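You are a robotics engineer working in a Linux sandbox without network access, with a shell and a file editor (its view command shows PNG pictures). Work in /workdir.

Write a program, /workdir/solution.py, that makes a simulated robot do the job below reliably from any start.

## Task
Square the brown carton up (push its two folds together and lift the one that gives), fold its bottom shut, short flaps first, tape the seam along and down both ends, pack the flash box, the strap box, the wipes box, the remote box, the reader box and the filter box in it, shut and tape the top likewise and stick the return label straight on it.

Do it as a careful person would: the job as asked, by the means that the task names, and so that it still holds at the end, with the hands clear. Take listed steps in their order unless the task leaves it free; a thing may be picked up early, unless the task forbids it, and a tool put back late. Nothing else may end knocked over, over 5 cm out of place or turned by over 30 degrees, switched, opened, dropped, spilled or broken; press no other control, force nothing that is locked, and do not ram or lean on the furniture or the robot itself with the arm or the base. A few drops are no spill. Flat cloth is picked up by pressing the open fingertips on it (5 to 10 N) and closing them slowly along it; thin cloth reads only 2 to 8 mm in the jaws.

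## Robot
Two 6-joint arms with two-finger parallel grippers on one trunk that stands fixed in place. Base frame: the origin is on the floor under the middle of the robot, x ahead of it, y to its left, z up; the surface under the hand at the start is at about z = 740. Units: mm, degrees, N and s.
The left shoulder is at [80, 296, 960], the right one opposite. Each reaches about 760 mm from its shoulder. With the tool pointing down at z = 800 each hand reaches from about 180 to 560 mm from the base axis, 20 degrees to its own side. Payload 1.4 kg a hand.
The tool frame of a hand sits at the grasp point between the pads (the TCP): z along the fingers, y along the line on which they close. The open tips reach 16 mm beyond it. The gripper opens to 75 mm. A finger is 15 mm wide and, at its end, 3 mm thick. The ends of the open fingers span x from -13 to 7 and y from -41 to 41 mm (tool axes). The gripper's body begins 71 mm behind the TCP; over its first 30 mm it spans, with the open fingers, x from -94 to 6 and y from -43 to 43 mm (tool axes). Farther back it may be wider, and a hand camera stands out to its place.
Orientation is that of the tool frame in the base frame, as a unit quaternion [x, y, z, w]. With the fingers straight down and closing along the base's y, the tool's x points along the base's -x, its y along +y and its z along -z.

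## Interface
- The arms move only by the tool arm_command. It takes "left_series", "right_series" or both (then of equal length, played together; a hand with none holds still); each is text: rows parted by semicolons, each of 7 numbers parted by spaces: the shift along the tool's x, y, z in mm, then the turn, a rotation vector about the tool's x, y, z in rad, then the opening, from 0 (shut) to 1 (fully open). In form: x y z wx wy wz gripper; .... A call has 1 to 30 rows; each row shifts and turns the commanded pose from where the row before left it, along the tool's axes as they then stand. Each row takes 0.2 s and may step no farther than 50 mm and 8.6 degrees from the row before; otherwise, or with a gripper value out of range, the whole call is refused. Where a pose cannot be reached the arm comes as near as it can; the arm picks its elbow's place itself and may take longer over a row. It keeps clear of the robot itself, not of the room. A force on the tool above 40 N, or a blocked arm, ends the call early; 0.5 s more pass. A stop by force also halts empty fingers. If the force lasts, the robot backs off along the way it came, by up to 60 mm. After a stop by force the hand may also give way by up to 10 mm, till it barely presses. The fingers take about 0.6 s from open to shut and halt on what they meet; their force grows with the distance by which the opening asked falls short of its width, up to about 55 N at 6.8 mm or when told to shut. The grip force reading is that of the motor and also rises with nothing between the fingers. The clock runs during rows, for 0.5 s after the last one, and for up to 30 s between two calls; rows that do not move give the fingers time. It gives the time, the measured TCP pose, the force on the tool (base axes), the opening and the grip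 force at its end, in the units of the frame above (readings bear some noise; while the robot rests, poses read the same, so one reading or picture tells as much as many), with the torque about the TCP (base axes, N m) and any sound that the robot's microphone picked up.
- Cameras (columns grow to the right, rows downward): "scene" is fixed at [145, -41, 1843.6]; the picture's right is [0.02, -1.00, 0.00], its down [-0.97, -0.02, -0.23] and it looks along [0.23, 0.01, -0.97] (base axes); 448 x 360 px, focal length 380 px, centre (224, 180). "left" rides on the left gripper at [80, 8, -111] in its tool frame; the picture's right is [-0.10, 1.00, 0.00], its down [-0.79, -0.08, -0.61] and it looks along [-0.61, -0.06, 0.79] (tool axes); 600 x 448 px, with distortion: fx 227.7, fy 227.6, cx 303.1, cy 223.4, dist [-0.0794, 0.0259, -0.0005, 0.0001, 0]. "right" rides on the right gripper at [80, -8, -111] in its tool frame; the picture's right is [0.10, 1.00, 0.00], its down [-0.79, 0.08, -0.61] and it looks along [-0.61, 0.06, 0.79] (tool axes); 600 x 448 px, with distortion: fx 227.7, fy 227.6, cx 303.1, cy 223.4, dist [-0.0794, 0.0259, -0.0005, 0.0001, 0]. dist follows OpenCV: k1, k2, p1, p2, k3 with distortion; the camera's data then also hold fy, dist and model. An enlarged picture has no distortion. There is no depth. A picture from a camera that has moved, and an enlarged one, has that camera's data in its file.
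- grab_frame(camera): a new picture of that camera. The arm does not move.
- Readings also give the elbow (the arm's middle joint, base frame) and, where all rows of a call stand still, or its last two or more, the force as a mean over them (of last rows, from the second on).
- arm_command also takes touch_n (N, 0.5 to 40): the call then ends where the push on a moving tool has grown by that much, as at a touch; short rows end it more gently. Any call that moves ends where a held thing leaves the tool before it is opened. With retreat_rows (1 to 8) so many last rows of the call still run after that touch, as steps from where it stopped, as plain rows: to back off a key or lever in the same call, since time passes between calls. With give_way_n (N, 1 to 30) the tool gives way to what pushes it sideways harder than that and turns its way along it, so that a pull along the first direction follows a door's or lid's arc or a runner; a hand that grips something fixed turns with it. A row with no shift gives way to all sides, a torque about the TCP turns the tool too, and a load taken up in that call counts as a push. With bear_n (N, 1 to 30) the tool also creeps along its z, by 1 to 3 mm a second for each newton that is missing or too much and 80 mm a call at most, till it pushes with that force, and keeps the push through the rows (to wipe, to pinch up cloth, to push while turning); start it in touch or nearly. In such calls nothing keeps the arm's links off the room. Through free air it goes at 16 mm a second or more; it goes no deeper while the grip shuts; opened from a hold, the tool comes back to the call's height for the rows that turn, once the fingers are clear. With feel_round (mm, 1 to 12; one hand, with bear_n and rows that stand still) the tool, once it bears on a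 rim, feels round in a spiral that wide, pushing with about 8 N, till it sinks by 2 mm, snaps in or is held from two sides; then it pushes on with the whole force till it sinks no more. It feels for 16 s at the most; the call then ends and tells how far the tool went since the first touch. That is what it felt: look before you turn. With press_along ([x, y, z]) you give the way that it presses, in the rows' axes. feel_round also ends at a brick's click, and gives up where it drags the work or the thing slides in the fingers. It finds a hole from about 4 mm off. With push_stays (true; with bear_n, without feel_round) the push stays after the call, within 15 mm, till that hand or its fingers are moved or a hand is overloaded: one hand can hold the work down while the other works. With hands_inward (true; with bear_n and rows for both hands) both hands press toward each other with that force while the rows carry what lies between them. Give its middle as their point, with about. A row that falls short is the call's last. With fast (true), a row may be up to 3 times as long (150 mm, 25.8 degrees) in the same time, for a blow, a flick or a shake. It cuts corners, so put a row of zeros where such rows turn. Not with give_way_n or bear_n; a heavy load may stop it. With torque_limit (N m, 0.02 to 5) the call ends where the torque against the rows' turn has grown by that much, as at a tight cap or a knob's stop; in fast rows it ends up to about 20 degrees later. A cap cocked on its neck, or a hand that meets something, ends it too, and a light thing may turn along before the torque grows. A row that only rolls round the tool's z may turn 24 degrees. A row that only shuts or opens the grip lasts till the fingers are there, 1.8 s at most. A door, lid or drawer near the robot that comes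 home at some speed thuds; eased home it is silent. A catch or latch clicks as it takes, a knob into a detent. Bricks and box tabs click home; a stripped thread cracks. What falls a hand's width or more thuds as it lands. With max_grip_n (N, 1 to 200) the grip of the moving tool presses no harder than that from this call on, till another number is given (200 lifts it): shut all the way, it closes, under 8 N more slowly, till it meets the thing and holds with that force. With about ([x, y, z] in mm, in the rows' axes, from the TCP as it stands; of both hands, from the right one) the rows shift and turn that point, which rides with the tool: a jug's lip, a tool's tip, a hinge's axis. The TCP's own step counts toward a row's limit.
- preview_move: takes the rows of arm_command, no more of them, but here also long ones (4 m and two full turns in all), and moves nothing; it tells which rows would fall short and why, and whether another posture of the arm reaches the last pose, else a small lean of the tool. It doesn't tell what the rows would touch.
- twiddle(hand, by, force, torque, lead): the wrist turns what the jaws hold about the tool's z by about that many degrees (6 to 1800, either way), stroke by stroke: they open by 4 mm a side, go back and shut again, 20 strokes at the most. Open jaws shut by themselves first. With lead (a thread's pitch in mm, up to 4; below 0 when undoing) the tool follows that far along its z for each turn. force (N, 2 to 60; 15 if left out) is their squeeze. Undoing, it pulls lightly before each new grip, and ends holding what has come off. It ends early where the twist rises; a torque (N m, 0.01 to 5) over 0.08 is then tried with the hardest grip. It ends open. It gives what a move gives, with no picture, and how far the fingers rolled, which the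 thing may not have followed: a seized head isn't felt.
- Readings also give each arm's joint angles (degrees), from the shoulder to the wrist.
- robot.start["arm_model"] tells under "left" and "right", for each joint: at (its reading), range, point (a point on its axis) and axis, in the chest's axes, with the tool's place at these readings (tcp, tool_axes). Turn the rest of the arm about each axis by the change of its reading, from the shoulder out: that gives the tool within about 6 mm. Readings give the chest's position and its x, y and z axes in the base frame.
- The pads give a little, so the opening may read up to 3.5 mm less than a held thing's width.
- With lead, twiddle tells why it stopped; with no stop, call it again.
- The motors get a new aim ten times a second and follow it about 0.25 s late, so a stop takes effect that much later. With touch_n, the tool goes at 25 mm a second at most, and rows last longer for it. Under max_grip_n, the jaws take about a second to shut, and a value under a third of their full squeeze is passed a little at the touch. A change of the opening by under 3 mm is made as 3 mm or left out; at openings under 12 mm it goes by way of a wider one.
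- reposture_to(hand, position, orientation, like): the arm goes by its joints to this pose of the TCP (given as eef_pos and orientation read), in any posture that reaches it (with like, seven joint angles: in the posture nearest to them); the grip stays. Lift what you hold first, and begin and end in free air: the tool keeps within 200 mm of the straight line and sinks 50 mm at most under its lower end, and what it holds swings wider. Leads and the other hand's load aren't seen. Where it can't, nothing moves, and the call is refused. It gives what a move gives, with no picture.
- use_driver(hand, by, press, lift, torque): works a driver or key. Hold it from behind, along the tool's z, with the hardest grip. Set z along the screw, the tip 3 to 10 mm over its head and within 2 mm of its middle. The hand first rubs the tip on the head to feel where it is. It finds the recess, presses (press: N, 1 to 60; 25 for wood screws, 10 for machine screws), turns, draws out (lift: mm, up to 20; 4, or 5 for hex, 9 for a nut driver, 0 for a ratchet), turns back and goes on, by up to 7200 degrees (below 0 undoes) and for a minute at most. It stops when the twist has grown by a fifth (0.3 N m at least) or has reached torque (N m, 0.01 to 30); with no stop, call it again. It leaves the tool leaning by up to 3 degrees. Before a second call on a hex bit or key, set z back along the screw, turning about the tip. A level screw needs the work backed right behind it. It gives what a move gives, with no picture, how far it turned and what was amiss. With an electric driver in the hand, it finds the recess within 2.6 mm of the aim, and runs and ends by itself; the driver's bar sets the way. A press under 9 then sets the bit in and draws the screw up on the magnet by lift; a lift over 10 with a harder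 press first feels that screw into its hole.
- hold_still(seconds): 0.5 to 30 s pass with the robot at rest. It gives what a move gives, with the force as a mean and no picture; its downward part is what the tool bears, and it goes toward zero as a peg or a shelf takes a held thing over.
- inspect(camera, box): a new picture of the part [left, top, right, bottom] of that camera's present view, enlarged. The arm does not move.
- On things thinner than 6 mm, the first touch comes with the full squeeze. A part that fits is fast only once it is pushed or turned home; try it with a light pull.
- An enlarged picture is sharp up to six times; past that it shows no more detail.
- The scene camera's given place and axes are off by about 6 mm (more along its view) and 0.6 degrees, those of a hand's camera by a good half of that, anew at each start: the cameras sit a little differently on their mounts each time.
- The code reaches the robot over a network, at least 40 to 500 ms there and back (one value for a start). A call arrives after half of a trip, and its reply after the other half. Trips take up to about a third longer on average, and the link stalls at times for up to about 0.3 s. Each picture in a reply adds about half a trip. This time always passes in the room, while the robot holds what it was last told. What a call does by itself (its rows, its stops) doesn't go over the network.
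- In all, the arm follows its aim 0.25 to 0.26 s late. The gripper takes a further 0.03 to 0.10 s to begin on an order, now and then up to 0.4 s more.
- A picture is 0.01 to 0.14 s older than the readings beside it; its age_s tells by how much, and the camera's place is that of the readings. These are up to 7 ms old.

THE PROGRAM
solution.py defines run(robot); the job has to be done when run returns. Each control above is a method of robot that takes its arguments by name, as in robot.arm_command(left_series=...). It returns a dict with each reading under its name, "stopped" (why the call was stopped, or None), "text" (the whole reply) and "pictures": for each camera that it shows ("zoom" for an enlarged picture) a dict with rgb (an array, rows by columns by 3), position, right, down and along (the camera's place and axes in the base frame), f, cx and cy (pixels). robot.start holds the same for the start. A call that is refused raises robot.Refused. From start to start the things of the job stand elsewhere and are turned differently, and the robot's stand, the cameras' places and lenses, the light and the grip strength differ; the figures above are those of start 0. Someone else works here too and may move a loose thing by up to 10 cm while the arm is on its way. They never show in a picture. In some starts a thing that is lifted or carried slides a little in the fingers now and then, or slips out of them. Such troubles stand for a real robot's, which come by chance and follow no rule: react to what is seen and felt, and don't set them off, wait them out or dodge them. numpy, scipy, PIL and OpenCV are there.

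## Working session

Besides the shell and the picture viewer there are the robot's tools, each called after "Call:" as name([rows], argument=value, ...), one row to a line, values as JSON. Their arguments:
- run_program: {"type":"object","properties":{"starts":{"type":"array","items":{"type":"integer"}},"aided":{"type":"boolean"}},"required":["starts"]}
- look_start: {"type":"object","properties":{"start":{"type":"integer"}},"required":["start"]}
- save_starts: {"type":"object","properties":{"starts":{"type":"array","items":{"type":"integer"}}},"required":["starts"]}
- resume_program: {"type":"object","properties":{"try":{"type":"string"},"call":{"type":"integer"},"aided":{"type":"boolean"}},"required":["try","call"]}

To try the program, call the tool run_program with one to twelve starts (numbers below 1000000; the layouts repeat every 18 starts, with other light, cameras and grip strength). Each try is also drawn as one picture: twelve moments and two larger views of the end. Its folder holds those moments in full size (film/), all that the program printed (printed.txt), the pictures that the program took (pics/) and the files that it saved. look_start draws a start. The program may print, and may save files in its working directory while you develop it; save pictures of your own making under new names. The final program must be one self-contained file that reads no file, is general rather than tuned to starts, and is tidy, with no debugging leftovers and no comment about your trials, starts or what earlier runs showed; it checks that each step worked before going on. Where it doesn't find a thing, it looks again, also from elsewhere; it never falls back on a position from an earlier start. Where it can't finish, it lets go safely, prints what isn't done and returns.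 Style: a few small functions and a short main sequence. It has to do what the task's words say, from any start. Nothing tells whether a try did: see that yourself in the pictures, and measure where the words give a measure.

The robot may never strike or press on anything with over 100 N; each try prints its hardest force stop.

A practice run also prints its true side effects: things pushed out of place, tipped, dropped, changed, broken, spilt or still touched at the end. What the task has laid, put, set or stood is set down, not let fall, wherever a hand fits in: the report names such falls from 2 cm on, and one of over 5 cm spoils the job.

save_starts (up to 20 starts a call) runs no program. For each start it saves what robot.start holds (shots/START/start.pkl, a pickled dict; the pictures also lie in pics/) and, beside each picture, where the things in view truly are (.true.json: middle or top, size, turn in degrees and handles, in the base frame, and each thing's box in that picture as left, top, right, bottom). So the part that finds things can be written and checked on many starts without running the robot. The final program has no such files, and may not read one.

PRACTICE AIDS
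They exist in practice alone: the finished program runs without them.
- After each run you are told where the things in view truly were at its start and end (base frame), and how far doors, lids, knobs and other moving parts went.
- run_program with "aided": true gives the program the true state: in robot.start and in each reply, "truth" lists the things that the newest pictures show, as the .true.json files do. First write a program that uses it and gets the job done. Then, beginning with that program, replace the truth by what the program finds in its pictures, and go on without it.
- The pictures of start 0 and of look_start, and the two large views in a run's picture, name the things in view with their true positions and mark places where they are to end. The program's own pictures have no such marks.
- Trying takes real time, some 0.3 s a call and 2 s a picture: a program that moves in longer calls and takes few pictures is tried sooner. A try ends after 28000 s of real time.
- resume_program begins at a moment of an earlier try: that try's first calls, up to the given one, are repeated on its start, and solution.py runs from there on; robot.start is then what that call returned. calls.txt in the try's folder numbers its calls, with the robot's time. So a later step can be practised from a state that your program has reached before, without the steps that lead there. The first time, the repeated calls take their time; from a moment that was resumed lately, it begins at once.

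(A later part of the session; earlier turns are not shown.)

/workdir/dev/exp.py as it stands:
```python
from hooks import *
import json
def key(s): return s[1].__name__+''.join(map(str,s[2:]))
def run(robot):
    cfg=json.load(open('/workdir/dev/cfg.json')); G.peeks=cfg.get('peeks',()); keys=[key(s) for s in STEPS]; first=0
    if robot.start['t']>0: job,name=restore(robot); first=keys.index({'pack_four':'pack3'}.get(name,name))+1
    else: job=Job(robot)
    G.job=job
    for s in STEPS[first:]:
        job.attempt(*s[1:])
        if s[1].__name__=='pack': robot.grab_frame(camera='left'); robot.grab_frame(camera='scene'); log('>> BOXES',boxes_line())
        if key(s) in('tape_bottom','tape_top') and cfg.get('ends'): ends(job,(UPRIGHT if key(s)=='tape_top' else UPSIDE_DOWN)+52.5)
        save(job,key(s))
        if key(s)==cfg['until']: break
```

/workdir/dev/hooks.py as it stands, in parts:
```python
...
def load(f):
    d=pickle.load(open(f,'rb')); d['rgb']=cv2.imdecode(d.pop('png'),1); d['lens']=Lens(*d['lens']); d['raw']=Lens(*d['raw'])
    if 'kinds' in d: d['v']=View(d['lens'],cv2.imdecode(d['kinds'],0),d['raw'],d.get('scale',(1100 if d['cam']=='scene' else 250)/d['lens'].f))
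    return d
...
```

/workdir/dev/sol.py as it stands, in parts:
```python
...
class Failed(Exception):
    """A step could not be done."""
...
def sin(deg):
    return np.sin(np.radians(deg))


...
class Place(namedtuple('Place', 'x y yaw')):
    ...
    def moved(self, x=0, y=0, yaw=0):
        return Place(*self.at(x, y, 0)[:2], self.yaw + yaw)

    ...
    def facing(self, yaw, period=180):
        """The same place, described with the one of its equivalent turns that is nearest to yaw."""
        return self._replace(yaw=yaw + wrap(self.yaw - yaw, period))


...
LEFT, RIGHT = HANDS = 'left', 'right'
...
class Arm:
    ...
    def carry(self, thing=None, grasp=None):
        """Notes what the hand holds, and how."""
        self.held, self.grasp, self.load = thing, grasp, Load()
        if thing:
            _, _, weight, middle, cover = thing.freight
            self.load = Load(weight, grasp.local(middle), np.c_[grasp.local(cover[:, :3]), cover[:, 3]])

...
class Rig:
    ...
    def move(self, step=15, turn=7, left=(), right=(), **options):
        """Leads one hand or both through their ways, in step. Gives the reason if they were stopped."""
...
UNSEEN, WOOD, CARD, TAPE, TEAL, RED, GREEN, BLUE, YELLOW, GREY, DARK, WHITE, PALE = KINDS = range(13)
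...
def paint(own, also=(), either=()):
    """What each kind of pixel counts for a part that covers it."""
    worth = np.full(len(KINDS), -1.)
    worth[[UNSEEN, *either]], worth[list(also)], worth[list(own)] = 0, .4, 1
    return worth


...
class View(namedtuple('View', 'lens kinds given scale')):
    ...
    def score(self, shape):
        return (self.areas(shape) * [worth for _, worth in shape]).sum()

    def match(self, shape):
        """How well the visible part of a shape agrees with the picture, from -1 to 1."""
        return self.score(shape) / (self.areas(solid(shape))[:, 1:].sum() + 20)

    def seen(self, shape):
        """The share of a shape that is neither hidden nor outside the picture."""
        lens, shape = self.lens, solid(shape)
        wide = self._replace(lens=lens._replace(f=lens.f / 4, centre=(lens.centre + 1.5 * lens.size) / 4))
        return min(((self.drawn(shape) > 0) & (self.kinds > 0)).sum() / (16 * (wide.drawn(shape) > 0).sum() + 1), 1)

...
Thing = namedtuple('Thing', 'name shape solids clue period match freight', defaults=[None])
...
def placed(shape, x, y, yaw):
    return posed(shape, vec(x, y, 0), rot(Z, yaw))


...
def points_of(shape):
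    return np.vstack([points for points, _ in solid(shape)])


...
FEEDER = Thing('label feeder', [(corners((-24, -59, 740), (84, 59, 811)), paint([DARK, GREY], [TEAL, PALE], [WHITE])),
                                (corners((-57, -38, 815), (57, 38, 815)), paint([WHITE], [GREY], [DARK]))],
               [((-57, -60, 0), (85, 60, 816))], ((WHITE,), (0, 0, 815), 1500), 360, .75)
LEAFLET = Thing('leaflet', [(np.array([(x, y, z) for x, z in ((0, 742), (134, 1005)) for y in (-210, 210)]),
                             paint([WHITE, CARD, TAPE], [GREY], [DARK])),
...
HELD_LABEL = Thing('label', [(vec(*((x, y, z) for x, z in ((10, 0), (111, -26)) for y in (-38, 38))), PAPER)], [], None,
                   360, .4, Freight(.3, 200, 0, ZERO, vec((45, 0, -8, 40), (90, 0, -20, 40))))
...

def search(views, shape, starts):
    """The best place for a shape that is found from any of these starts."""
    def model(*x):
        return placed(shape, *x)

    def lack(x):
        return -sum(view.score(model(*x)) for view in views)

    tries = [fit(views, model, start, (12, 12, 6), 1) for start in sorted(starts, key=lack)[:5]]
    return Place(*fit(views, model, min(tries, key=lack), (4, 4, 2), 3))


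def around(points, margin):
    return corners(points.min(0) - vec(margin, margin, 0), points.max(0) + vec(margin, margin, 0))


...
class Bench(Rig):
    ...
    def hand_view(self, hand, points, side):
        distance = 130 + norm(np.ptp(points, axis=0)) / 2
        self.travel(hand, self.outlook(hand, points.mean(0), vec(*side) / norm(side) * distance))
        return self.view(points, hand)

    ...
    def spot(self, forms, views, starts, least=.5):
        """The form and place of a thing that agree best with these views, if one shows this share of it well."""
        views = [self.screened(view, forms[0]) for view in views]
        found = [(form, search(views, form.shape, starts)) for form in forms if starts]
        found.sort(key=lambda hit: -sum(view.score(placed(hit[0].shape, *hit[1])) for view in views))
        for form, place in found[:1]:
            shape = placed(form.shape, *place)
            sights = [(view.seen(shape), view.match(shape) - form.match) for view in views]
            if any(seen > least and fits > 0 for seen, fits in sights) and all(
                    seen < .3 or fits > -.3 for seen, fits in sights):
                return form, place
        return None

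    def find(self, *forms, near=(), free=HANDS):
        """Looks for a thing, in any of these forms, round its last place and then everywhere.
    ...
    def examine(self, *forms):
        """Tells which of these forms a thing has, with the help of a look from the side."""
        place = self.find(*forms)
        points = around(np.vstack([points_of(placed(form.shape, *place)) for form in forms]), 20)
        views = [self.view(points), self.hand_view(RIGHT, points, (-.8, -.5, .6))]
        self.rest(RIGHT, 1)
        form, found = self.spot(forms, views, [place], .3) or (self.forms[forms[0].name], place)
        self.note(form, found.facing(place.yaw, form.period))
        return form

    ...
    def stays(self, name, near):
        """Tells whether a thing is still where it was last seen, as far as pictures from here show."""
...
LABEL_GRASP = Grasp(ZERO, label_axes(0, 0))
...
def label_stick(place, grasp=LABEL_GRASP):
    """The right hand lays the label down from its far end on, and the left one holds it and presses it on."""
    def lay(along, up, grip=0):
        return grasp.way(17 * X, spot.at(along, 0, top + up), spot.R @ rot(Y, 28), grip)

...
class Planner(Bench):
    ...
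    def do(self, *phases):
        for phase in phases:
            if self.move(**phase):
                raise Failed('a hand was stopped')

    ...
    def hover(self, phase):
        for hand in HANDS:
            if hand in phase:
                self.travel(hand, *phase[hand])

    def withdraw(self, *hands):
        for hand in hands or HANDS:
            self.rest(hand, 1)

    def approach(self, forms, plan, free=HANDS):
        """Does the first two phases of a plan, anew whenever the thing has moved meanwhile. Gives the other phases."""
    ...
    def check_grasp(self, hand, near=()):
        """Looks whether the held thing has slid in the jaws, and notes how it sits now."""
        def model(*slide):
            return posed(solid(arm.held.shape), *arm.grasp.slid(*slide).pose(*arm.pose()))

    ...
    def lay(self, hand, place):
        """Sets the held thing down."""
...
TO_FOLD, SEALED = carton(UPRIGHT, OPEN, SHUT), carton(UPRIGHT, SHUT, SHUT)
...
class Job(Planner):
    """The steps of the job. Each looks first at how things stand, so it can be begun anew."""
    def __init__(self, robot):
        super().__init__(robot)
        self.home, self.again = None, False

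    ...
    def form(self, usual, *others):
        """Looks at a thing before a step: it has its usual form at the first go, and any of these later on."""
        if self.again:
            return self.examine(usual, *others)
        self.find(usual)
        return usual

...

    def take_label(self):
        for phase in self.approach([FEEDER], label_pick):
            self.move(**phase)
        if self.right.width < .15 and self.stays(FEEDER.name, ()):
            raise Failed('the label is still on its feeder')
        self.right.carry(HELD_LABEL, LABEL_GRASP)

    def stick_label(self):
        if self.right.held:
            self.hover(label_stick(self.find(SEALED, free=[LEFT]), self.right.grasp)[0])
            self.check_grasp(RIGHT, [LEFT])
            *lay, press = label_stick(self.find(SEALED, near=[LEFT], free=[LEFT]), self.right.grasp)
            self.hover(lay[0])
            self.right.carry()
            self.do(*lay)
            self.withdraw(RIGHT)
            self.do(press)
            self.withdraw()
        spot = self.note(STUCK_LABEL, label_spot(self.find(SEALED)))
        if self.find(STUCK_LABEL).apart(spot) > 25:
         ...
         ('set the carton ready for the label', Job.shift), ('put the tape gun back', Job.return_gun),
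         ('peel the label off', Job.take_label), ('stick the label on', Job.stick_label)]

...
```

```bash
cd /workdir; sed 's/  */ /g; s/ q\[/ [/' runs/141_start128/log.txt | sed -n '/=== turn_gun/,/=== shut_bottom/p' | grep -v -e 'steer' | cut -c1-175 | sed -n '14,200p' | grep -v 'rest/travel' | head -120
```

```text
#159 t=232.7 square/lay_out r p[400.4 -157.8 755.9] e[-3.9 1.4 -4.1] F[-1.2 0. 0.1] w0.0 [17 28 124 7 -6 24] 
#160 t=234.3 square/lay_out l p[408.6 83.1 824.4] e[2. 2.2 -5.6] F[0.3 -0.6 -0.3] w0.0 [-28 24 111 21 2 -32] 
#160 t=234.3 square/lay_out r p[402.7 -158.2 827. ] e[-1.5 0.9 -3. ] F[0.1 0.1 -1. ] w0.0 [17 18 119 22 -5 23] 
@160 square/lay_out carton [405.4 -39.1 -0.6] off[0.6 -8.7 6.4]
@164 square/lay_out/find carton [399.9 -29.1 -5.6] off[-4.9 1.3 1.4]
@165 square/approach/find carton [399.9 -29.1 -5.6] off[-4.9 1.3 1.4]
#166 t=247.1 approach/hover/travel l p[406. 163.2 831.5] e[-2.7 -0.7 1.5] F[-2. -1. 0.8] w0.0 [-2 30 111 27 43 -7] 
#167 t=250.8 approach/hover/travel r p[370.9 -230.2 829.4] e[0.3 -3. 1.1] F[-1.6 0. 0.6] w35.0 [-8 7 148 -13 -36 28] 
@171 square/approach/find carton [401.9 -31.1 -5.6] off[-2.9 -0.7 1.4]
#172 t=253.5 square/approach l p[407.5 161.4 830. ] e[-3.1 -0.5 0. ] F[-1.5 0.3 -0.6] w0.0 [-2 30 111 27 43 -7] 
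#172 t=253.5 square/approach r p[370.3 -229.3 827.4] e[-2.3 -0.1 -0.9] F[-1. 0. 0.4] w35.0 [-8 8 148 -13 -36 28] 
#173 t=258.4 square/approach l p[411.5 162. 741.2] e[0.9 1. 1.2] F[-1.4 3.2 8.2] w0.0 [-2 44 112 12 43 -7] 
#173 t=258.4 square/approach r p[368.6 -230. 737.4] e[-3.9 -0.8 -2.6] F[-0.7 -0.4 2.9] w34.7 [-8 32 150 -39 -37 28] 
#183 t=271.3 square l p[408.6 153.3 742. ] e[-1.4 -1.7 2. ] F[0.6 5. 5.5] w0.0 [-3 45 112 10 44 -9] 
#183 t=271.3 square r p[380.5 -141.8 872.8] e[-0. 5.7 6.2] F[-0.3 -3.9 1.1] w35.0 [10 2 145 -14 -27 44] 
#184 t=276.2 square l p[409.4 154.3 741.8] e[-0.6 -0.7 1.8] F[0.5 0.6 5.1] w0.0 [-3 44 113 10 44 -9] 
#184 t=276.2 square r p[389.5 -41.3 889. ] e[-1.4 -0.7 -2.7] F[1.4 -0.7 10.6] w34.4 [32 8 127 0 -4 53] 
#185 t=280.7 square l p[398.6 92. 772.1] e[-6.3 -10.2 2.1] F[1.3 0.3 -0.5] w0.0 [-12 39 115 6 43 -20] 
#185 t=280.7 square r p[379.6 -97.7 885.1] e[-5.8 0.1 -6.2] F[1.6 1.3 9.4] w34.4 [23 1 134 1 -10 47] 
#186 t=284.5 square l p[420.2 266.4 931.1] e[-0.8 -2. 1.1] F[0.6 0.5 0.2] w0.0 [13 29 86 67 44 14] 
#187 t=287.9 square r p[395.2 -31.6 851.6] e[ 1.9 -15.2 3.9] F[-2.5 -5.4 10.5] w35.0 [39 18 115 12 12 51] 
#189 t=295.7 square r p[384.4 -124.1 945.2] e[1.5 -0.4 -3.3] F[1.3 1.2 0.8] w35.0 [17 -7 130 12 -17 45] 
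@189 square carton [413.1 -5.9 -5.6] 
%193 square/expect/find scores [[38720], [39457], [39112], [38259], [37158], [35741], [33840], [32722]]
%194 expect/find/seek scores [[39624], [37026], [38319], [38187], [37038], [35689], [33940], [32802]]
@194 square/expect/find carton [411. -51.9 -94.5] in[353. -26. 818.] -97.0
=== square call 195 t=308.4 cpu 43 wall 341
@196 stand_up/find carton [413. -49.9 -94.5] in[353. -26. 818.] -97.0
@197 tip/form/find carton [412. -51.9 -93.5] in[353. -26. 818.] -97.0
@198 tip/approach/find carton [412. -50.9 -93. ] in[353. -26. 818.] -97.0
LIMIT approach/hover/travel left -69 [-19.7 106.8 -49. 117.5 61. 71.5]
#199 t=316.5 approach/hover/travel l p[570.4 -31.1 906.8] e[-2.2 -2.5 -3.1] F[-2.6 0.5 0.1] w0.0 [-20 72 22 54 61 49] 
LIMIT approach/hover/travel left -143 [-23.4 143.8 -123.5 180.3 58.2 94.4]
#200 t=317.5 approach/hover/travel l p[557.7 -58.8 901.2] e[-5.6 0.1 -3.8] F[-0.7 -0.4 0.7] w0.0 [-22 71 27 48 62 50] 
LIMIT approach/hover/travel right -53 [71.2 46.8 72.8 113.2 42.6 170.8]
#201 t=323.2 approach/hover/travel r p[265.1 -45.4 907.1] e[4.4 -2.4 2.1] F[0.2 1.3 0.7] w0.0 [66 21 98 76 42 117] 
@208 tip/approach/find carton [397.3 -30.1 -6. ] in[353. -26. 818.] -97.0
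LIMIT approach/hover/travel left -108 [-22.7 126.7 -87.6 149.8 60.6 84.1]
#209 t=331.3 approach/hover/travel l p[413.1 117.6 903.2] e[-0.1 -2.9 -1.8] F[2.1 0.2 0.1] w0.0 [-16 13 111 27 22 -10] 
LIMIT approach/hover/travel right -42 [70.4 40.4 79.3 105. 44. 159.5]
#210 t=336.6 approach/hover/travel r p[380.8 -180.8 905.5] e[-0.7 -0. 0.5] F[1.4 0.4 1. ] w0.0 [ 9 1 125 26 -17 16] 
@214 tip/approach/find carton [398.8 -32.1 -6. ] lw=89 in[353. -26. 818.] -97.0
#215 t=339.4 stand_up/tip/approach l p[412.8 118.4 902.1] e[-1.9 -0.2 -2.9] F[0.5 -0.2 0. ] w0.0 [-16 14 111 27 22 -11] 
#215 t=339.4 stand_up/tip/approach r p[382. -183.1 905.6] e[-1. -0.3 0.6] F[-0.4 0.5 1. ] w0.0 [ 8 1 125 26 -17 16] 
#216 t=342.7 stand_up/tip/approach l p[413.2 98.8 843.2] e[0.5 -1.9 3.2] F[0.1 0. 1.1] w0.0 [-19 20 118 12 21 -14] 
#216 t=342.7 stand_up/tip/approach r p[386.2 -164.6 841.3] e[1.3 0.3 1.3] F[-0.6 0.3 1.7] w0.0 [12 10 132 9 -16 18] 
#221 t=347.3 stand_up/tip l p[408. 76.5 840.8] e[-2.5 -2.2 0.8] F[1.2 10.3 2.5] w0.0 [-22 21 117 11 20 -17] 
#221 t=347.3 stand_up/tip r p[386.2 -141.8 841.5] e[-0.9 1.2 1.5] F[-2.2 -9.4 -0.3] w0.0 [15 11 131 8 -15 22] 
#222 t=349.5 stand_up/tip l p[405.3 99.8 850. ] e[-3.3 -3. -5. ] F[0.7 8.2 -1.2] w0.0 [-20 17 121 11 17 -20] 
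#222 t=349.5 stand_up/tip r p[408.2 -120. 856. ] e[-2.5 0.2 1. ] F[-0.5 -9.2 0.2] w0.0 [17 16 120 15 -18 18] 
#223 t=353.3 stand_up/tip l p[410.1 126.2 836.3] e[1.7 -1.6 -1.7] F[0. 0.3 0.2] w0.0 [-16 17 124 8 19 -17] 
#223 t=353.3 stand_up/tip r p[412.3 -145.7 836.2] e[1.4 -0.5 -1.8] F[-0.8 -0.4 0.6] w0.0 [13 18 123 12 -18 14] 
#224 t=354.8 stand_up/tip l p[406.5 140. 892.5] e[-1.7 -2.8 -0.5] F[-2.6 0.8 -0.3] w0.0 [-11 29 90 56 26 -14] 
#224 t=354.8 stand_up/tip r p[409.4 -161.6 894.4] e[-1.6 -1.4 1.4] F[-1.5 0.4 -0.7] w0.0 [ 9 30 87 60 -24 11] 
@224 stand_up/tip carton [409.7 -8.7 0.5] 
%228 tip/expect/find scores [[41904], [41904]]
@228 tip/expect/find carton [410.7 -13.7 2.3] in[366. -9. 818.] -90.0
@229 tip/form/find carton [410.7 -13.2 2.8] in[366. -9. 818.] -90.0
@230 tip/approach/find carton [411.2 -15.2 2.5] in[366. -9. 818.] -90.0
#231 t=368.0 approach/hover/travel l p[393.1 133. 905.1] e[-1.3 -2.7 0.1] F[2. 0.2 -0.1] w0.0 [-23 -7 156 -34 4 -13] 
#232 t=372.2 approach/hover/travel r p[406.8 -168.4 905.6] e[-1.1 -1.4 0.6] F[1.1 -0.7 0.8] w0.0 [12 -6 154 -30 -16 7] 
@236 tip/approach/find carton [410.2 -10.2 0.8] lw=89 in[366. -9. 818.] -90.0
#237 t=374.9 stand_up/tip/approach l p[395.1 139.3 904.5] e[-3. -1.8 -0.5] F[-0.2 0.3 0.4] w0.0 [-20 -7 156 -34 8 -11] 
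#237 t=374.9 stand_up/tip/approach r p[401.6 -161.5 904.2] e[-0.6 0.4 -0.8] F[1.3 -0.4 1.5] w0.0 [14 -6 155 -30 -13 8] 
#238 t=378.2 stand_up/tip/approach l p[397.5 122.2 840.7] e[-0.8 -0.9 0.7] F[1.2 0.3 0.7] w0.0 [-23 14 159 -59 6 -12] 
#238 t=378.2 stand_up/tip/approach r p[400.6 -145.2 839.8] e[-1.4 -1.4 -0.2] F[0.1 -0.5 0.8] w0.0 [18 14 159 -56 -10 10] 
#243 t=382.6 stand_up/tip l p[397. 97.8 842. ] e[-1.6 -3.3 2. ] F[0.2 9.4 0.2] w0.0 [-28 16 157 -59 2 -14] 
#243 t=382.6 stand_up/tip r p[402.4 -120.4 843.3] e[0.7 1.5 3.3] F[0.2 -9.7 -1.8] w0.0 [23 15 157 -56 -6 12] 
#244 t=387.3 stand_up/tip l p[334. 120.4 891.9] e[-1.6 -2. -0.1] F[1.9 8.7 -0.6] w0.0 [-14 40 83 79 32 -15] 
#244 t=387.3 stand_up/tip r p[333.4 -102. 890.1] e[-0.8 -1.4 -1.9] F[-2. -9.5 -0.4] w0.0 [17 41 81 79 -30 20] 
#245 t=391.2 stand_up/tip l p[337.7 144.7 874.3] e[2. -2.6 -0.7] F[0.3 0. 0.5] w0.0 [-11 42 84 78 31 -12] 
#245 t=391.2 stand_up/tip r p[335.1 -124.9 872.5] e[1. 0.7 -2.5] F[0.2 0.2 -0.1] w0.0 [14 42 84 77 -30 17] 
#246 t=392.6 stand_up/tip l p[335.2 160.2 927.6] e[-0.5 -2.2 -2.4] F[0.9 -1. -0.2] w0.0 [-10 13 105 59 26 -12] 
#246 t=392.6 stand_up/tip r p[336. -140.8 928.3] e[2. -0.2 -1.7] F[1.4 -1.2 0.3] w0.0 [14 14 104 58 -24 18] 
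@246 stand_up/tip carton [309.9 11. -90.3] 
%250 tip/expect/find scores [[17719], [7703]]
@250 tip/expect/find carton [319.9 15. -84.8] lw=91 in[311. 9. 911.] -92.0
=== stand_up call 251 t=401.7 cpu 52 wall 419
@252 true_up/standing_shear/find carton [317.9 15. -85.8] lw=91 in[311. 9. 911.] -92.0
=== true_up call 254 t=403.3 cpu 53 wall 421
%255 fold_short_flaps/approach/find scores [[13645], [17875]]
@255 fold_short_flaps/approach/find carton [318.4 16. -85.8] lw=91 in[311. 9. 911.] -92.0
#256 t=409.3 approach/hover/travel l p[306.4 162.8 1022.9] e[-1.3 0.7 -0.1] F[0.9 1. 1.4] w0.0 [-12 -25 121 53 37 68] 
#257 t=415.9 approach/hover/travel r p[331. -133.2 1021.2] e[1.9 -3.1 -1.8] F[0.3 -0.5 1.1] w0.0 [17 -13 113 54 -37 -72] 
%261 fold_short_flaps/approach/find scores [[45762, 81440, 91969], [48062, 87730, 97757]]
@261 fold_short_flaps/approach/find carton [310.4 8. -91.8] lw=91 in[311. 9. 911.] -92.0
#262 t=419.4 shut_bottom/fold_short_flaps/approach l p[313.6 153.4 1020.4] e[-1.4 -1. -2.6] F[0.1 -0.4 -0.4] w0.0 [-12 -20 118 55 41 76] 
#262 t=419.4 shut_bottom/fold_short_flaps/approach r p[307.7 -139.3 1022.1] e[2. -0.9 -0.9] F[1.4 -0.3 1.7] w0.0 [19 -22 120 50 -33 -64] 
#263 t=422.0 shut_bottom/fold_short_flaps/approach l p[314.4 139.8 975.9] e[-0.2 -1.6 0.9] F[-1. 1.2 0.7] w0.0 [-16 -19 128 42 39 72] 
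#263 t=422.0 shut_bottom/fold_short_flaps/approach r p[305.4 -126.9 975. ] e[-0.8 -1.4 -0. ] F[0. -0.8 0.2] w0.0 [22 -22 130 38 -32 -61] 
#268 t=430.0 shut_bottom/fold_short_flaps l p[310.7 76. 868.4] e[-1.8 0.7 0.4] F[0.8 -2.5 2.2] w0.0 [-40 10 116 40 13 50] 
#268 t=430.0 shut_bottom/fold_short_flaps r p[304.9 -61.2 867. ] e[-3.3 -1.9 -1. ] F[1. 2.4 1.2] w0.0 [43 12 114 40 -9 -42] 
#270 t=447.3 shut_bottom/fold_short_flaps l p[310.3 57.6 1034.4] e[-1.6 1.7 -0.1] F[0.7 1.4 -0.6] w0.0 [-39 3 88 68 19 50] 
#270 t=447.3 shut_bottom/fold_short_flaps r p[307.4 -43. 1033.4] e[-1.5 -3. -1.1] F[-1.5 -1.5 -0.5] w0.0 [42 5 86 68 -14 -42] 
%275 fold_short_flaps/expect/find scores [[14280], [13806]]
?275 fold_short_flaps/expect/find carton rejected [311.4 6. -91.3] ['0.28/0.92']
%276 expect/find/seek scores [[14055], [13664]]
?276 expect/find/seek carton rejected [310.4 5. -91.8] ['0.27/0.90']
%280 expect/find/seek scores [[53012], [54482]]
@280 fold_short_flaps/expect/find carton [309.5 9.1 -91.5] in[310. 7. 911.] -92.0
%281 expect/examine/find scores [[52684], [54192]]
@281 expect/examine/find carton [309.5 8.1 -92. ] in[310. 7. 911.] -92.0
#283 t=473.9 examine/hand_view/travel r p[287.2 -151.5 944.1] e[1. -1.3 -1.1] F[0.9 -1. 0.1] w75.0 [ 0 -20 148 28 -41 83] 
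%286 fold_short_flaps/expect/examine scores [[52289, 81608], [53724, 81498]]
@286 fold_short_flaps/expect/examine carton [308.5 7.1 -91.5] 
FAIL expect:1684 < fold_short_flaps:1780 < shut_bottom:1954 < attempt:1997 the short flaps are not folded
>> lbf=88 rbf=88 in[310. 7. 911.] -92.0
%290 fold_short_flaps/approach/find scores [[13910], [13518]]
?290 fold_short_flaps/approach/find carton rejected [314.5 -1.9 -90.5] ['0.28/0.91']
%291 approach/find/seek scores [[13878], [13472]]
?291 approach/find/seek carton rejected [310.5 6.1 -91.5] ['0.27/0.92']
%295 approach/find/seek scores [[53009], [54678]]
@295 fold_short_flaps/approach/find carton [309.8 6.1 -92. ] in[310. 7. 911.] -92.0
#296 t=497.1 approach/hover/travel l p[322.9 341.7 995.6] e[-0.7 0.2 -1.1] F[0.3 0.6 1. ] w0.0 [21 -15 114 62 29 53] 
#297 t=500.1 approach/hover/travel l p[312.8 153.8 1021.9] e[-2.1 1.3 -1.1] F[-0.4 0.1 0. ] w0.0 [-12 -18 116 58 41 76] 
#298 t=506.8 approach/hover/travel r p[324.7 -336.8 996.4] e[-2.7 -1.4 0. ] F[0.4 -0.5 0. ] w0.0 [-17 -18 116 59 -23 -45] 
#299 t=509.8 approach/hover/travel r p[303. -141. 1022.3] e[-1.6 -0.7 -0.7] F[-0.1 -0.7 0.7] w0.0 [19 -22 119 52 -33 -63] 
%303 fold_short_flaps/approach/find scores [[45857, 81463, 87171], [48147, 76178, 83211]]
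@303 fold_short_flaps/approach/find carton [308.8 5.1 -92. ] lbf=88 lw=91 rbf=88 in[310. 7. 911.] -92.0
#304 t=512.8 shut_bottom/fold_short_flaps/approach l p[312.9 151.2 1022.5] e[-1. -0.3 -0.5] F[0.3 0.3 -0.1] w0.0 [-13 -18 116 57 41 76] 
```

```bash
cd /workdir/dev; cat > /tmp/t.py <<'E'
from hooks import *
LAB=[(FEEDER.shape[1][0],paint([WHITE],either=[GREY,DARK]))]
for r in sorted(glob.glob('/workdir/runs/141_start*')):
    job=pickle.load(open(r+'/s_return_gun.pk','rb')); n=job['n']; P=job['job'].places['label feeder']; out=[]
    for f in sorted(glob.glob(r+'/p[0-9]*_scene.pkl')):
        k=int(os.path.basename(f)[1:5])
        if n<k<n+24:
            d=load(f); v=d['v']
            if 'take_label' in d['where'] or 'stays' in d['where'] or 'approach' in d['where']:
                P=search([v],FEEDER.shape,[P]) if not out else P
                sh=placed(LAB,*P); out.append('%d %s %.2f/%.2f'%(k,d['where'][-5:],v.seen(sh),v.match(sh)))
    print(r[-8:],' | '.join(out))
E
PYTHONPATH=.:$PYTHONPATH python3 /tmp/t.py; grep -h "take_label r" ../runs/1[34]*/log.txt | awk '{for(i=1;i<=NF;i++) if($i ~ /^w[0-9]/) print $i}' | grep 'w0\.' | sort | uniq -c
```

```text
start118 757 /find 0.95/0.99 | 760 /find 0.88/0.99 | 765 stays 0.68/0.99 | 771 stays 0.80/-0.06
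start119 742 /find 0.96/0.96 | 745 /find 0.86/0.97 | 750 stays 0.74/0.98
start123 781 /find 0.95/0.97 | 784 /find 0.86/0.97 | 789 stays 0.71/0.98
start124 785 /find 0.95/0.99 | 788 /find 0.90/0.99 | 793 stays 0.80/1.00
start125 728 /find 0.96/0.99 | 731 /find 0.95/0.99 | 736 stays 0.73/0.99
start126 725 /find 0.96/0.98 | 728 /find 0.94/0.98 | 733 stays 0.71/0.99
start127 779 /find 0.95/0.95 | 782 /find 0.73/0.97 | 787 stays 0.66/0.98
start128 887 /find 0.95/0.99 | 890 /find 0.94/0.99 | 895 stays 0.65/0.99 | 901 stays 0.94/-0.05 | 906 /find 0.94/-0.04 | 907 /seek 0.89/-0.04
start129 740 /find 0.95/0.96 | 743 /find 0.93/0.96 | 748 stays 0.70/0.98
start130 773 /find 0.94/0.98 | 776 /find 0.95/0.97 | 781 stays 0.67/0.97
_start30 767 /find 0.95/0.97 | 770 /find 0.93/0.97 | 775 stays 0.52/0.98 | 781 stays 0.95/-0.07 | 785 /find 0.95/-0.06 | 786 /seek 0.89/-0.06
_start53 801 /find 0.91/0.96 | 804 /find 0.91/0.96 | 809 stays 0.71/0.95
      4 w0.0
      6 w0.1
     20 w0.2
     16 w0.3
     10 w0.4
```

```bash
cd /workdir; for d in runs/1[34][0-9]_start*; do grep -h -A12 -m1 -E '^@[0-9]+ square carton' $d/log.txt | grep -E '^@' | sed -n '1p;2p' | sed 's/\[/ /g; s/\]/ /g' | awk 'NR==1{x=$4;y=$5;a=$6} NR==2{printf "%.0f,%.0f,%.0f ", $4-x,$5-y,$6-a}'; done; echo
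tools/ed <<'E'
sub(("""    def take_label(self):
        for phase in self.approach([FEEDER], label_pick):
            self.move(**phase)
        if self.right.width < .15 and self.stays(FEEDER.name, ()):
            raise Failed('the label is still on its feeder')
        self.right.carry(HELD_LABEL, LABEL_GRASP)

    def stick_label(self):
        if self.right.held:
            self.hover(label_stick(self.find(SEALED, free=[LEFT]), self.right.grasp)[0])
            self.check_grasp(RIGHT, [LEFT])
            *lay, press = label_stick(self.find(SEALED, near=[LEFT], free=[LEFT]), self.right.grasp)
            self.hover(lay[0])
            self.right.carry()
            self.do(*lay)
            self.withdraw(RIGHT)
            self.do(press)
            self.withdraw()
        spot""","""    def label_on_feeder(self):
        shape = placed(FED_LABEL, *self.places[FEEDER.name])
        view = self.view(around(points_of(shape), 60))
        return view.seen(shape) > .3 and view.match(shape) > .4

    def take_label(self):
        for phase in self.approach([FEEDER], label_pick):
            self.move(**phase)
        self.right.carry(HELD_LABEL, LABEL_GRASP)

    def lay_label(self):
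        self.hover(label_stick(self.find(SEALED, free=[LEFT]), self.right.grasp)[0])
        if self.label_on_feeder():
            self.right.carry()
            raise Failed('the label is still on its feeder')
        self.check_grasp(RIGHT, [LEFT])
        *lay, press = label_stick(self.find(SEALED, near=[LEFT], free=[LEFT]), self.right.grasp)
        self.hover(lay[0])
        self.right.carry()
        self.do(*lay)
        self.withdraw(RIGHT)
        self.do(press)
        self.withdraw()

    def stick_label(self):
        if not self.right.held and (not self.peeled or self.label_on_feeder()):
            self.take_label()
            self.peeled = True
        if self.right.held:
            self.lay_label()
        spot"""),
("self.home, self.again = None, False","self.home, self.again, self.peeled = None, False, False"),
("""         ('peel the label off', Job.take_label), ('stick the label on', Job.stick_label)]""","""         ('stick the label on', Job.stick_label)]"""),
("""LEAFLET = Thing(""","""FED_LABEL = [(FEEDER.shape[1][0], paint([WHITE], either=[GREY, DARK]))]
LEAFLET = Thing("""),
('''def search(views, shape, starts):
    """The best place for a shape that is found from any of these starts."""''','''def search(views, shape, starts, last=None):
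    """The best place for a shape that is found from any of these starts; a turn from its last place counts against."""'''),
("""        return -sum(view.score(model(*x)) for view in views)

    tries""","""        score = sum(view.score(model(*x)) for view in views)
        return (.12 * abs(score) * sin(x[2] - last.yaw) ** 2 if last else 0) - score

    tries"""),
("""        found = [(form, search(views, form.shape, starts)) for form in forms if starts]""",
 """        found = [(form, search(views, form.shape, starts, self.places.get(form.name))) for form in forms if starts]"""),
("""with the help of a look from the side.""","""with the help of looks from the side and from its end."""),
("""        views = [self.view(points), self.hand_view(RIGHT, points, (-.8, -.5, .6))]
""","""        sides = (-.8, -.5, .6), place.facing(45).R @ (-1, 0, .6)
        views = [self.view(points), *(self.hand_view(RIGHT, points, side) for side in sides)]
"""))
E
awk 'length>120' dev/sol.py
```

```text
-4,-31,-1 -5,-29,-2 -12,-26,-1 -8,-34,3 -8,-31,2 -10,-21,2 -6,-31,2 1,-37,1 1,-32,-2 -6,-36,2 -5,-34,3 25,-32,89 -5,-31,0 -7,-27,-2 2,-36,-0 -6,-32,4 -10,-33,3 -8,-26,2 -8,-26,1 -5,-28,0 1,-33,-1 -6,-37,2 -2,-31,2 13,-52,2 -4,-31,-0 -2,-29,4 -7,-31,0 -6,-30,0 -15,-31,2 -2,-46,-89 1,-36,3 -4,-31,-0 -0,-33,1 -9,-34,4 grep: runs/134_start100/log.txt: No such file or directory
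grep: runs/134_start101/log.txt: No such file or directory
grep: runs/134_start102/log.txt: No such file or directory
grep: runs/134_start103/log.txt: No such file or directory
grep: runs/134_start104/log.txt: No such file or directory
grep: runs/134_start105/log.txt: No such file or directory
grep: runs/134_start106/log.txt: No such file or directory
grep: runs/134_start107/log.txt: No such file or directory
grep: runs/134_start108/log.txt: No such file or directory
grep: runs/134_start109/log.txt: No such file or directory
grep: runs/134_start110/log.txt: No such file or directory
grep: runs/134_start111/log.txt: No such file or directory
```

```bash
cd /workdir; tools/ed <<'E'
sub(("self.home, self.again, self.peeled = None, False, False","self.home, self.again = None, False"),
("""    def label_on_feeder(self):""","""    def label_on_feeder(self, if_hidden):"""),
("return view.seen(shape) > .3 and view.match(shape) > .4","return view.match(shape) > .4 if view.seen(shape) > .3 else if_hidden"),
("        if self.label_on_feeder():\n","        if self.label_on_feeder(False):\n"),
("""(not self.peeled or self.label_on_feeder()):
            self.take_label()
            self.peeled = True
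""","""(not self.again or self.label_on_feeder(True)):
            self.take_label()
"""),
(".moved(10, 110))",".moved(5, 79))"),
("from any of these starts; a turn from its last place counts against.","from these starts; a turn from its last place counts against it."))
E
awk 'length>120' dev/sol.py; python3 -m pyflakes dev/sol.py 2>&1 | head; grep -c '^?' runs/141_start*/log.txt | xargs; cat runs/141_start*/log.txt | grep '^?' | grep -v 'prepare/find' | awk '{print $2,$3,$4}' | sort | uniq -c | sort -rn | head -20; sed 's/  */ /g' runs/141_start53/log.txt | grep '^?' | cut -c1-130 | sed -n 6,40p
```

```text
python3.13: No module named pyflakes
runs/141_start118/log.txt:10 runs/141_start119/log.txt:5 runs/141_start123/log.txt:4 runs/141_start124/log.txt:14 runs/141_start125/log.txt:5 runs/141_start126/log.txt:5 runs/141_start127/log.txt:5 runs/141_start128/log.txt:28 runs/141_start129/log.txt:6 runs/141_start130/log.txt:19 runs/141_start30/log.txt:35 runs/141_start53/log.txt:32
     30 approach/find/seek label feeder
     17 approach/find/seek tape gun
     11 take/approach/find tape gun
      9 take_label/approach/find label feeder
      9 expect/find/seek carton rejected
      6 approach/find/seek filter box
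      4 swivel/find/seek carton rejected
      3 tip/expect/find carton rejected
      3 fold_short_flaps/expect/find carton rejected
      2 turn_between/swivel/find carton rejected
      2 shut_long_flaps/swivel/find carton rejected
      2 seal/expect/find carton rejected
      2 fold_short_flaps/approach/find carton rejected
      2 approach/find/seek carton rejected
      1 take/approach/find strap box
      1 take/approach/find remote box
      1 take/approach/find filter box
      1 stick_label/find/seek carton rejected
      1 stick_label/find carton rejected
?270 shut_long_flaps/swivel/find carton rejected [434.5 47.6 -18.8] ['0.19/0.92']
?271 swivel/find/seek carton rejected [434.5 48.1 -19.5] ['0.19/0.92']
?296 take/approach/find tape gun rejected [532.1 -226.5 -74.7] ['0.47/0.02']
?297 approach/find/seek tape gun rejected [536.6 -228.5 -75.7] ['0.44/0.02']
?300 approach/find/seek tape gun rejected [534.6 -224. -75.7] ['0.44/0.02']
?347 seal/expect/find carton rejected [427. 47.3 -21.8] ['0.21/0.95']
?348 expect/find/seek carton rejected [427.5 45.8 -22. ] ['0.21/0.95']
?375 tip/expect/find carton rejected [422.7 14.6 -4.1] ['0.13/0.95']
?376 expect/find/seek carton rejected [422.7 13.1 -3.8] ['0.13/0.95']
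?403 tip/expect/find carton rejected [395.9 51.2 -2.9] ['0.21/0.91']
?404 expect/find/seek carton rejected [396.4 49.7 -2.4] ['0.21/0.92']
?527 turn_between/swivel/find carton rejected [394.9 49.7 -2.9] ['0.20/0.91']
?528 swivel/find/seek carton rejected [395.4 47.7 -2.1] ['0.20/0.92']
?551 turn_between/swivel/find carton rejected [397. 61.1 97. ] ['0.21/0.80']
?552 swivel/find/seek carton rejected [399. 63.6 99.8] ['0.22/0.80']
?619 fold_short_flaps/approach/find carton rejected [388.5 57.1 -91.8] ['0.18/0.94']
?620 approach/find/seek carton rejected [388.5 56.6 -91.5] ['0.18/0.96']
?645 fold_short_flaps/expect/find carton rejected [388. 58.1 -91.5] ['0.19/0.95']
?646 expect/find/seek carton rejected [389. 56.1 -91.5] ['0.19/0.95']
?671 shut_long_flaps/swivel/find carton rejected [444.5 44.6 -25. ] ['0.23/0.94']
?672 swivel/find/seek carton rejected [444.5 43.6 -25. ] ['0.23/0.94']
?742 seal/expect/find carton rejected [445.7 43.7 -25.2] ['0.20/0.90']
?743 expect/find/seek carton rejected [444.7 44.2 -25. ] ['0.20/0.90']
?770 tip/expect/find carton rejected [390.3 50.8 22.4] ['0.09/0.82']
?771 expect/find/seek carton rejected [392.3 48.3 24.4] ['0.09/0.84']
?838 stick_label/find carton rejected [390.9 50.3 22.7] ['0.09/0.80']
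?839 stick_label/find/seek carton rejected [391.4 49.8 23.2] ['0.09/0.84']
```

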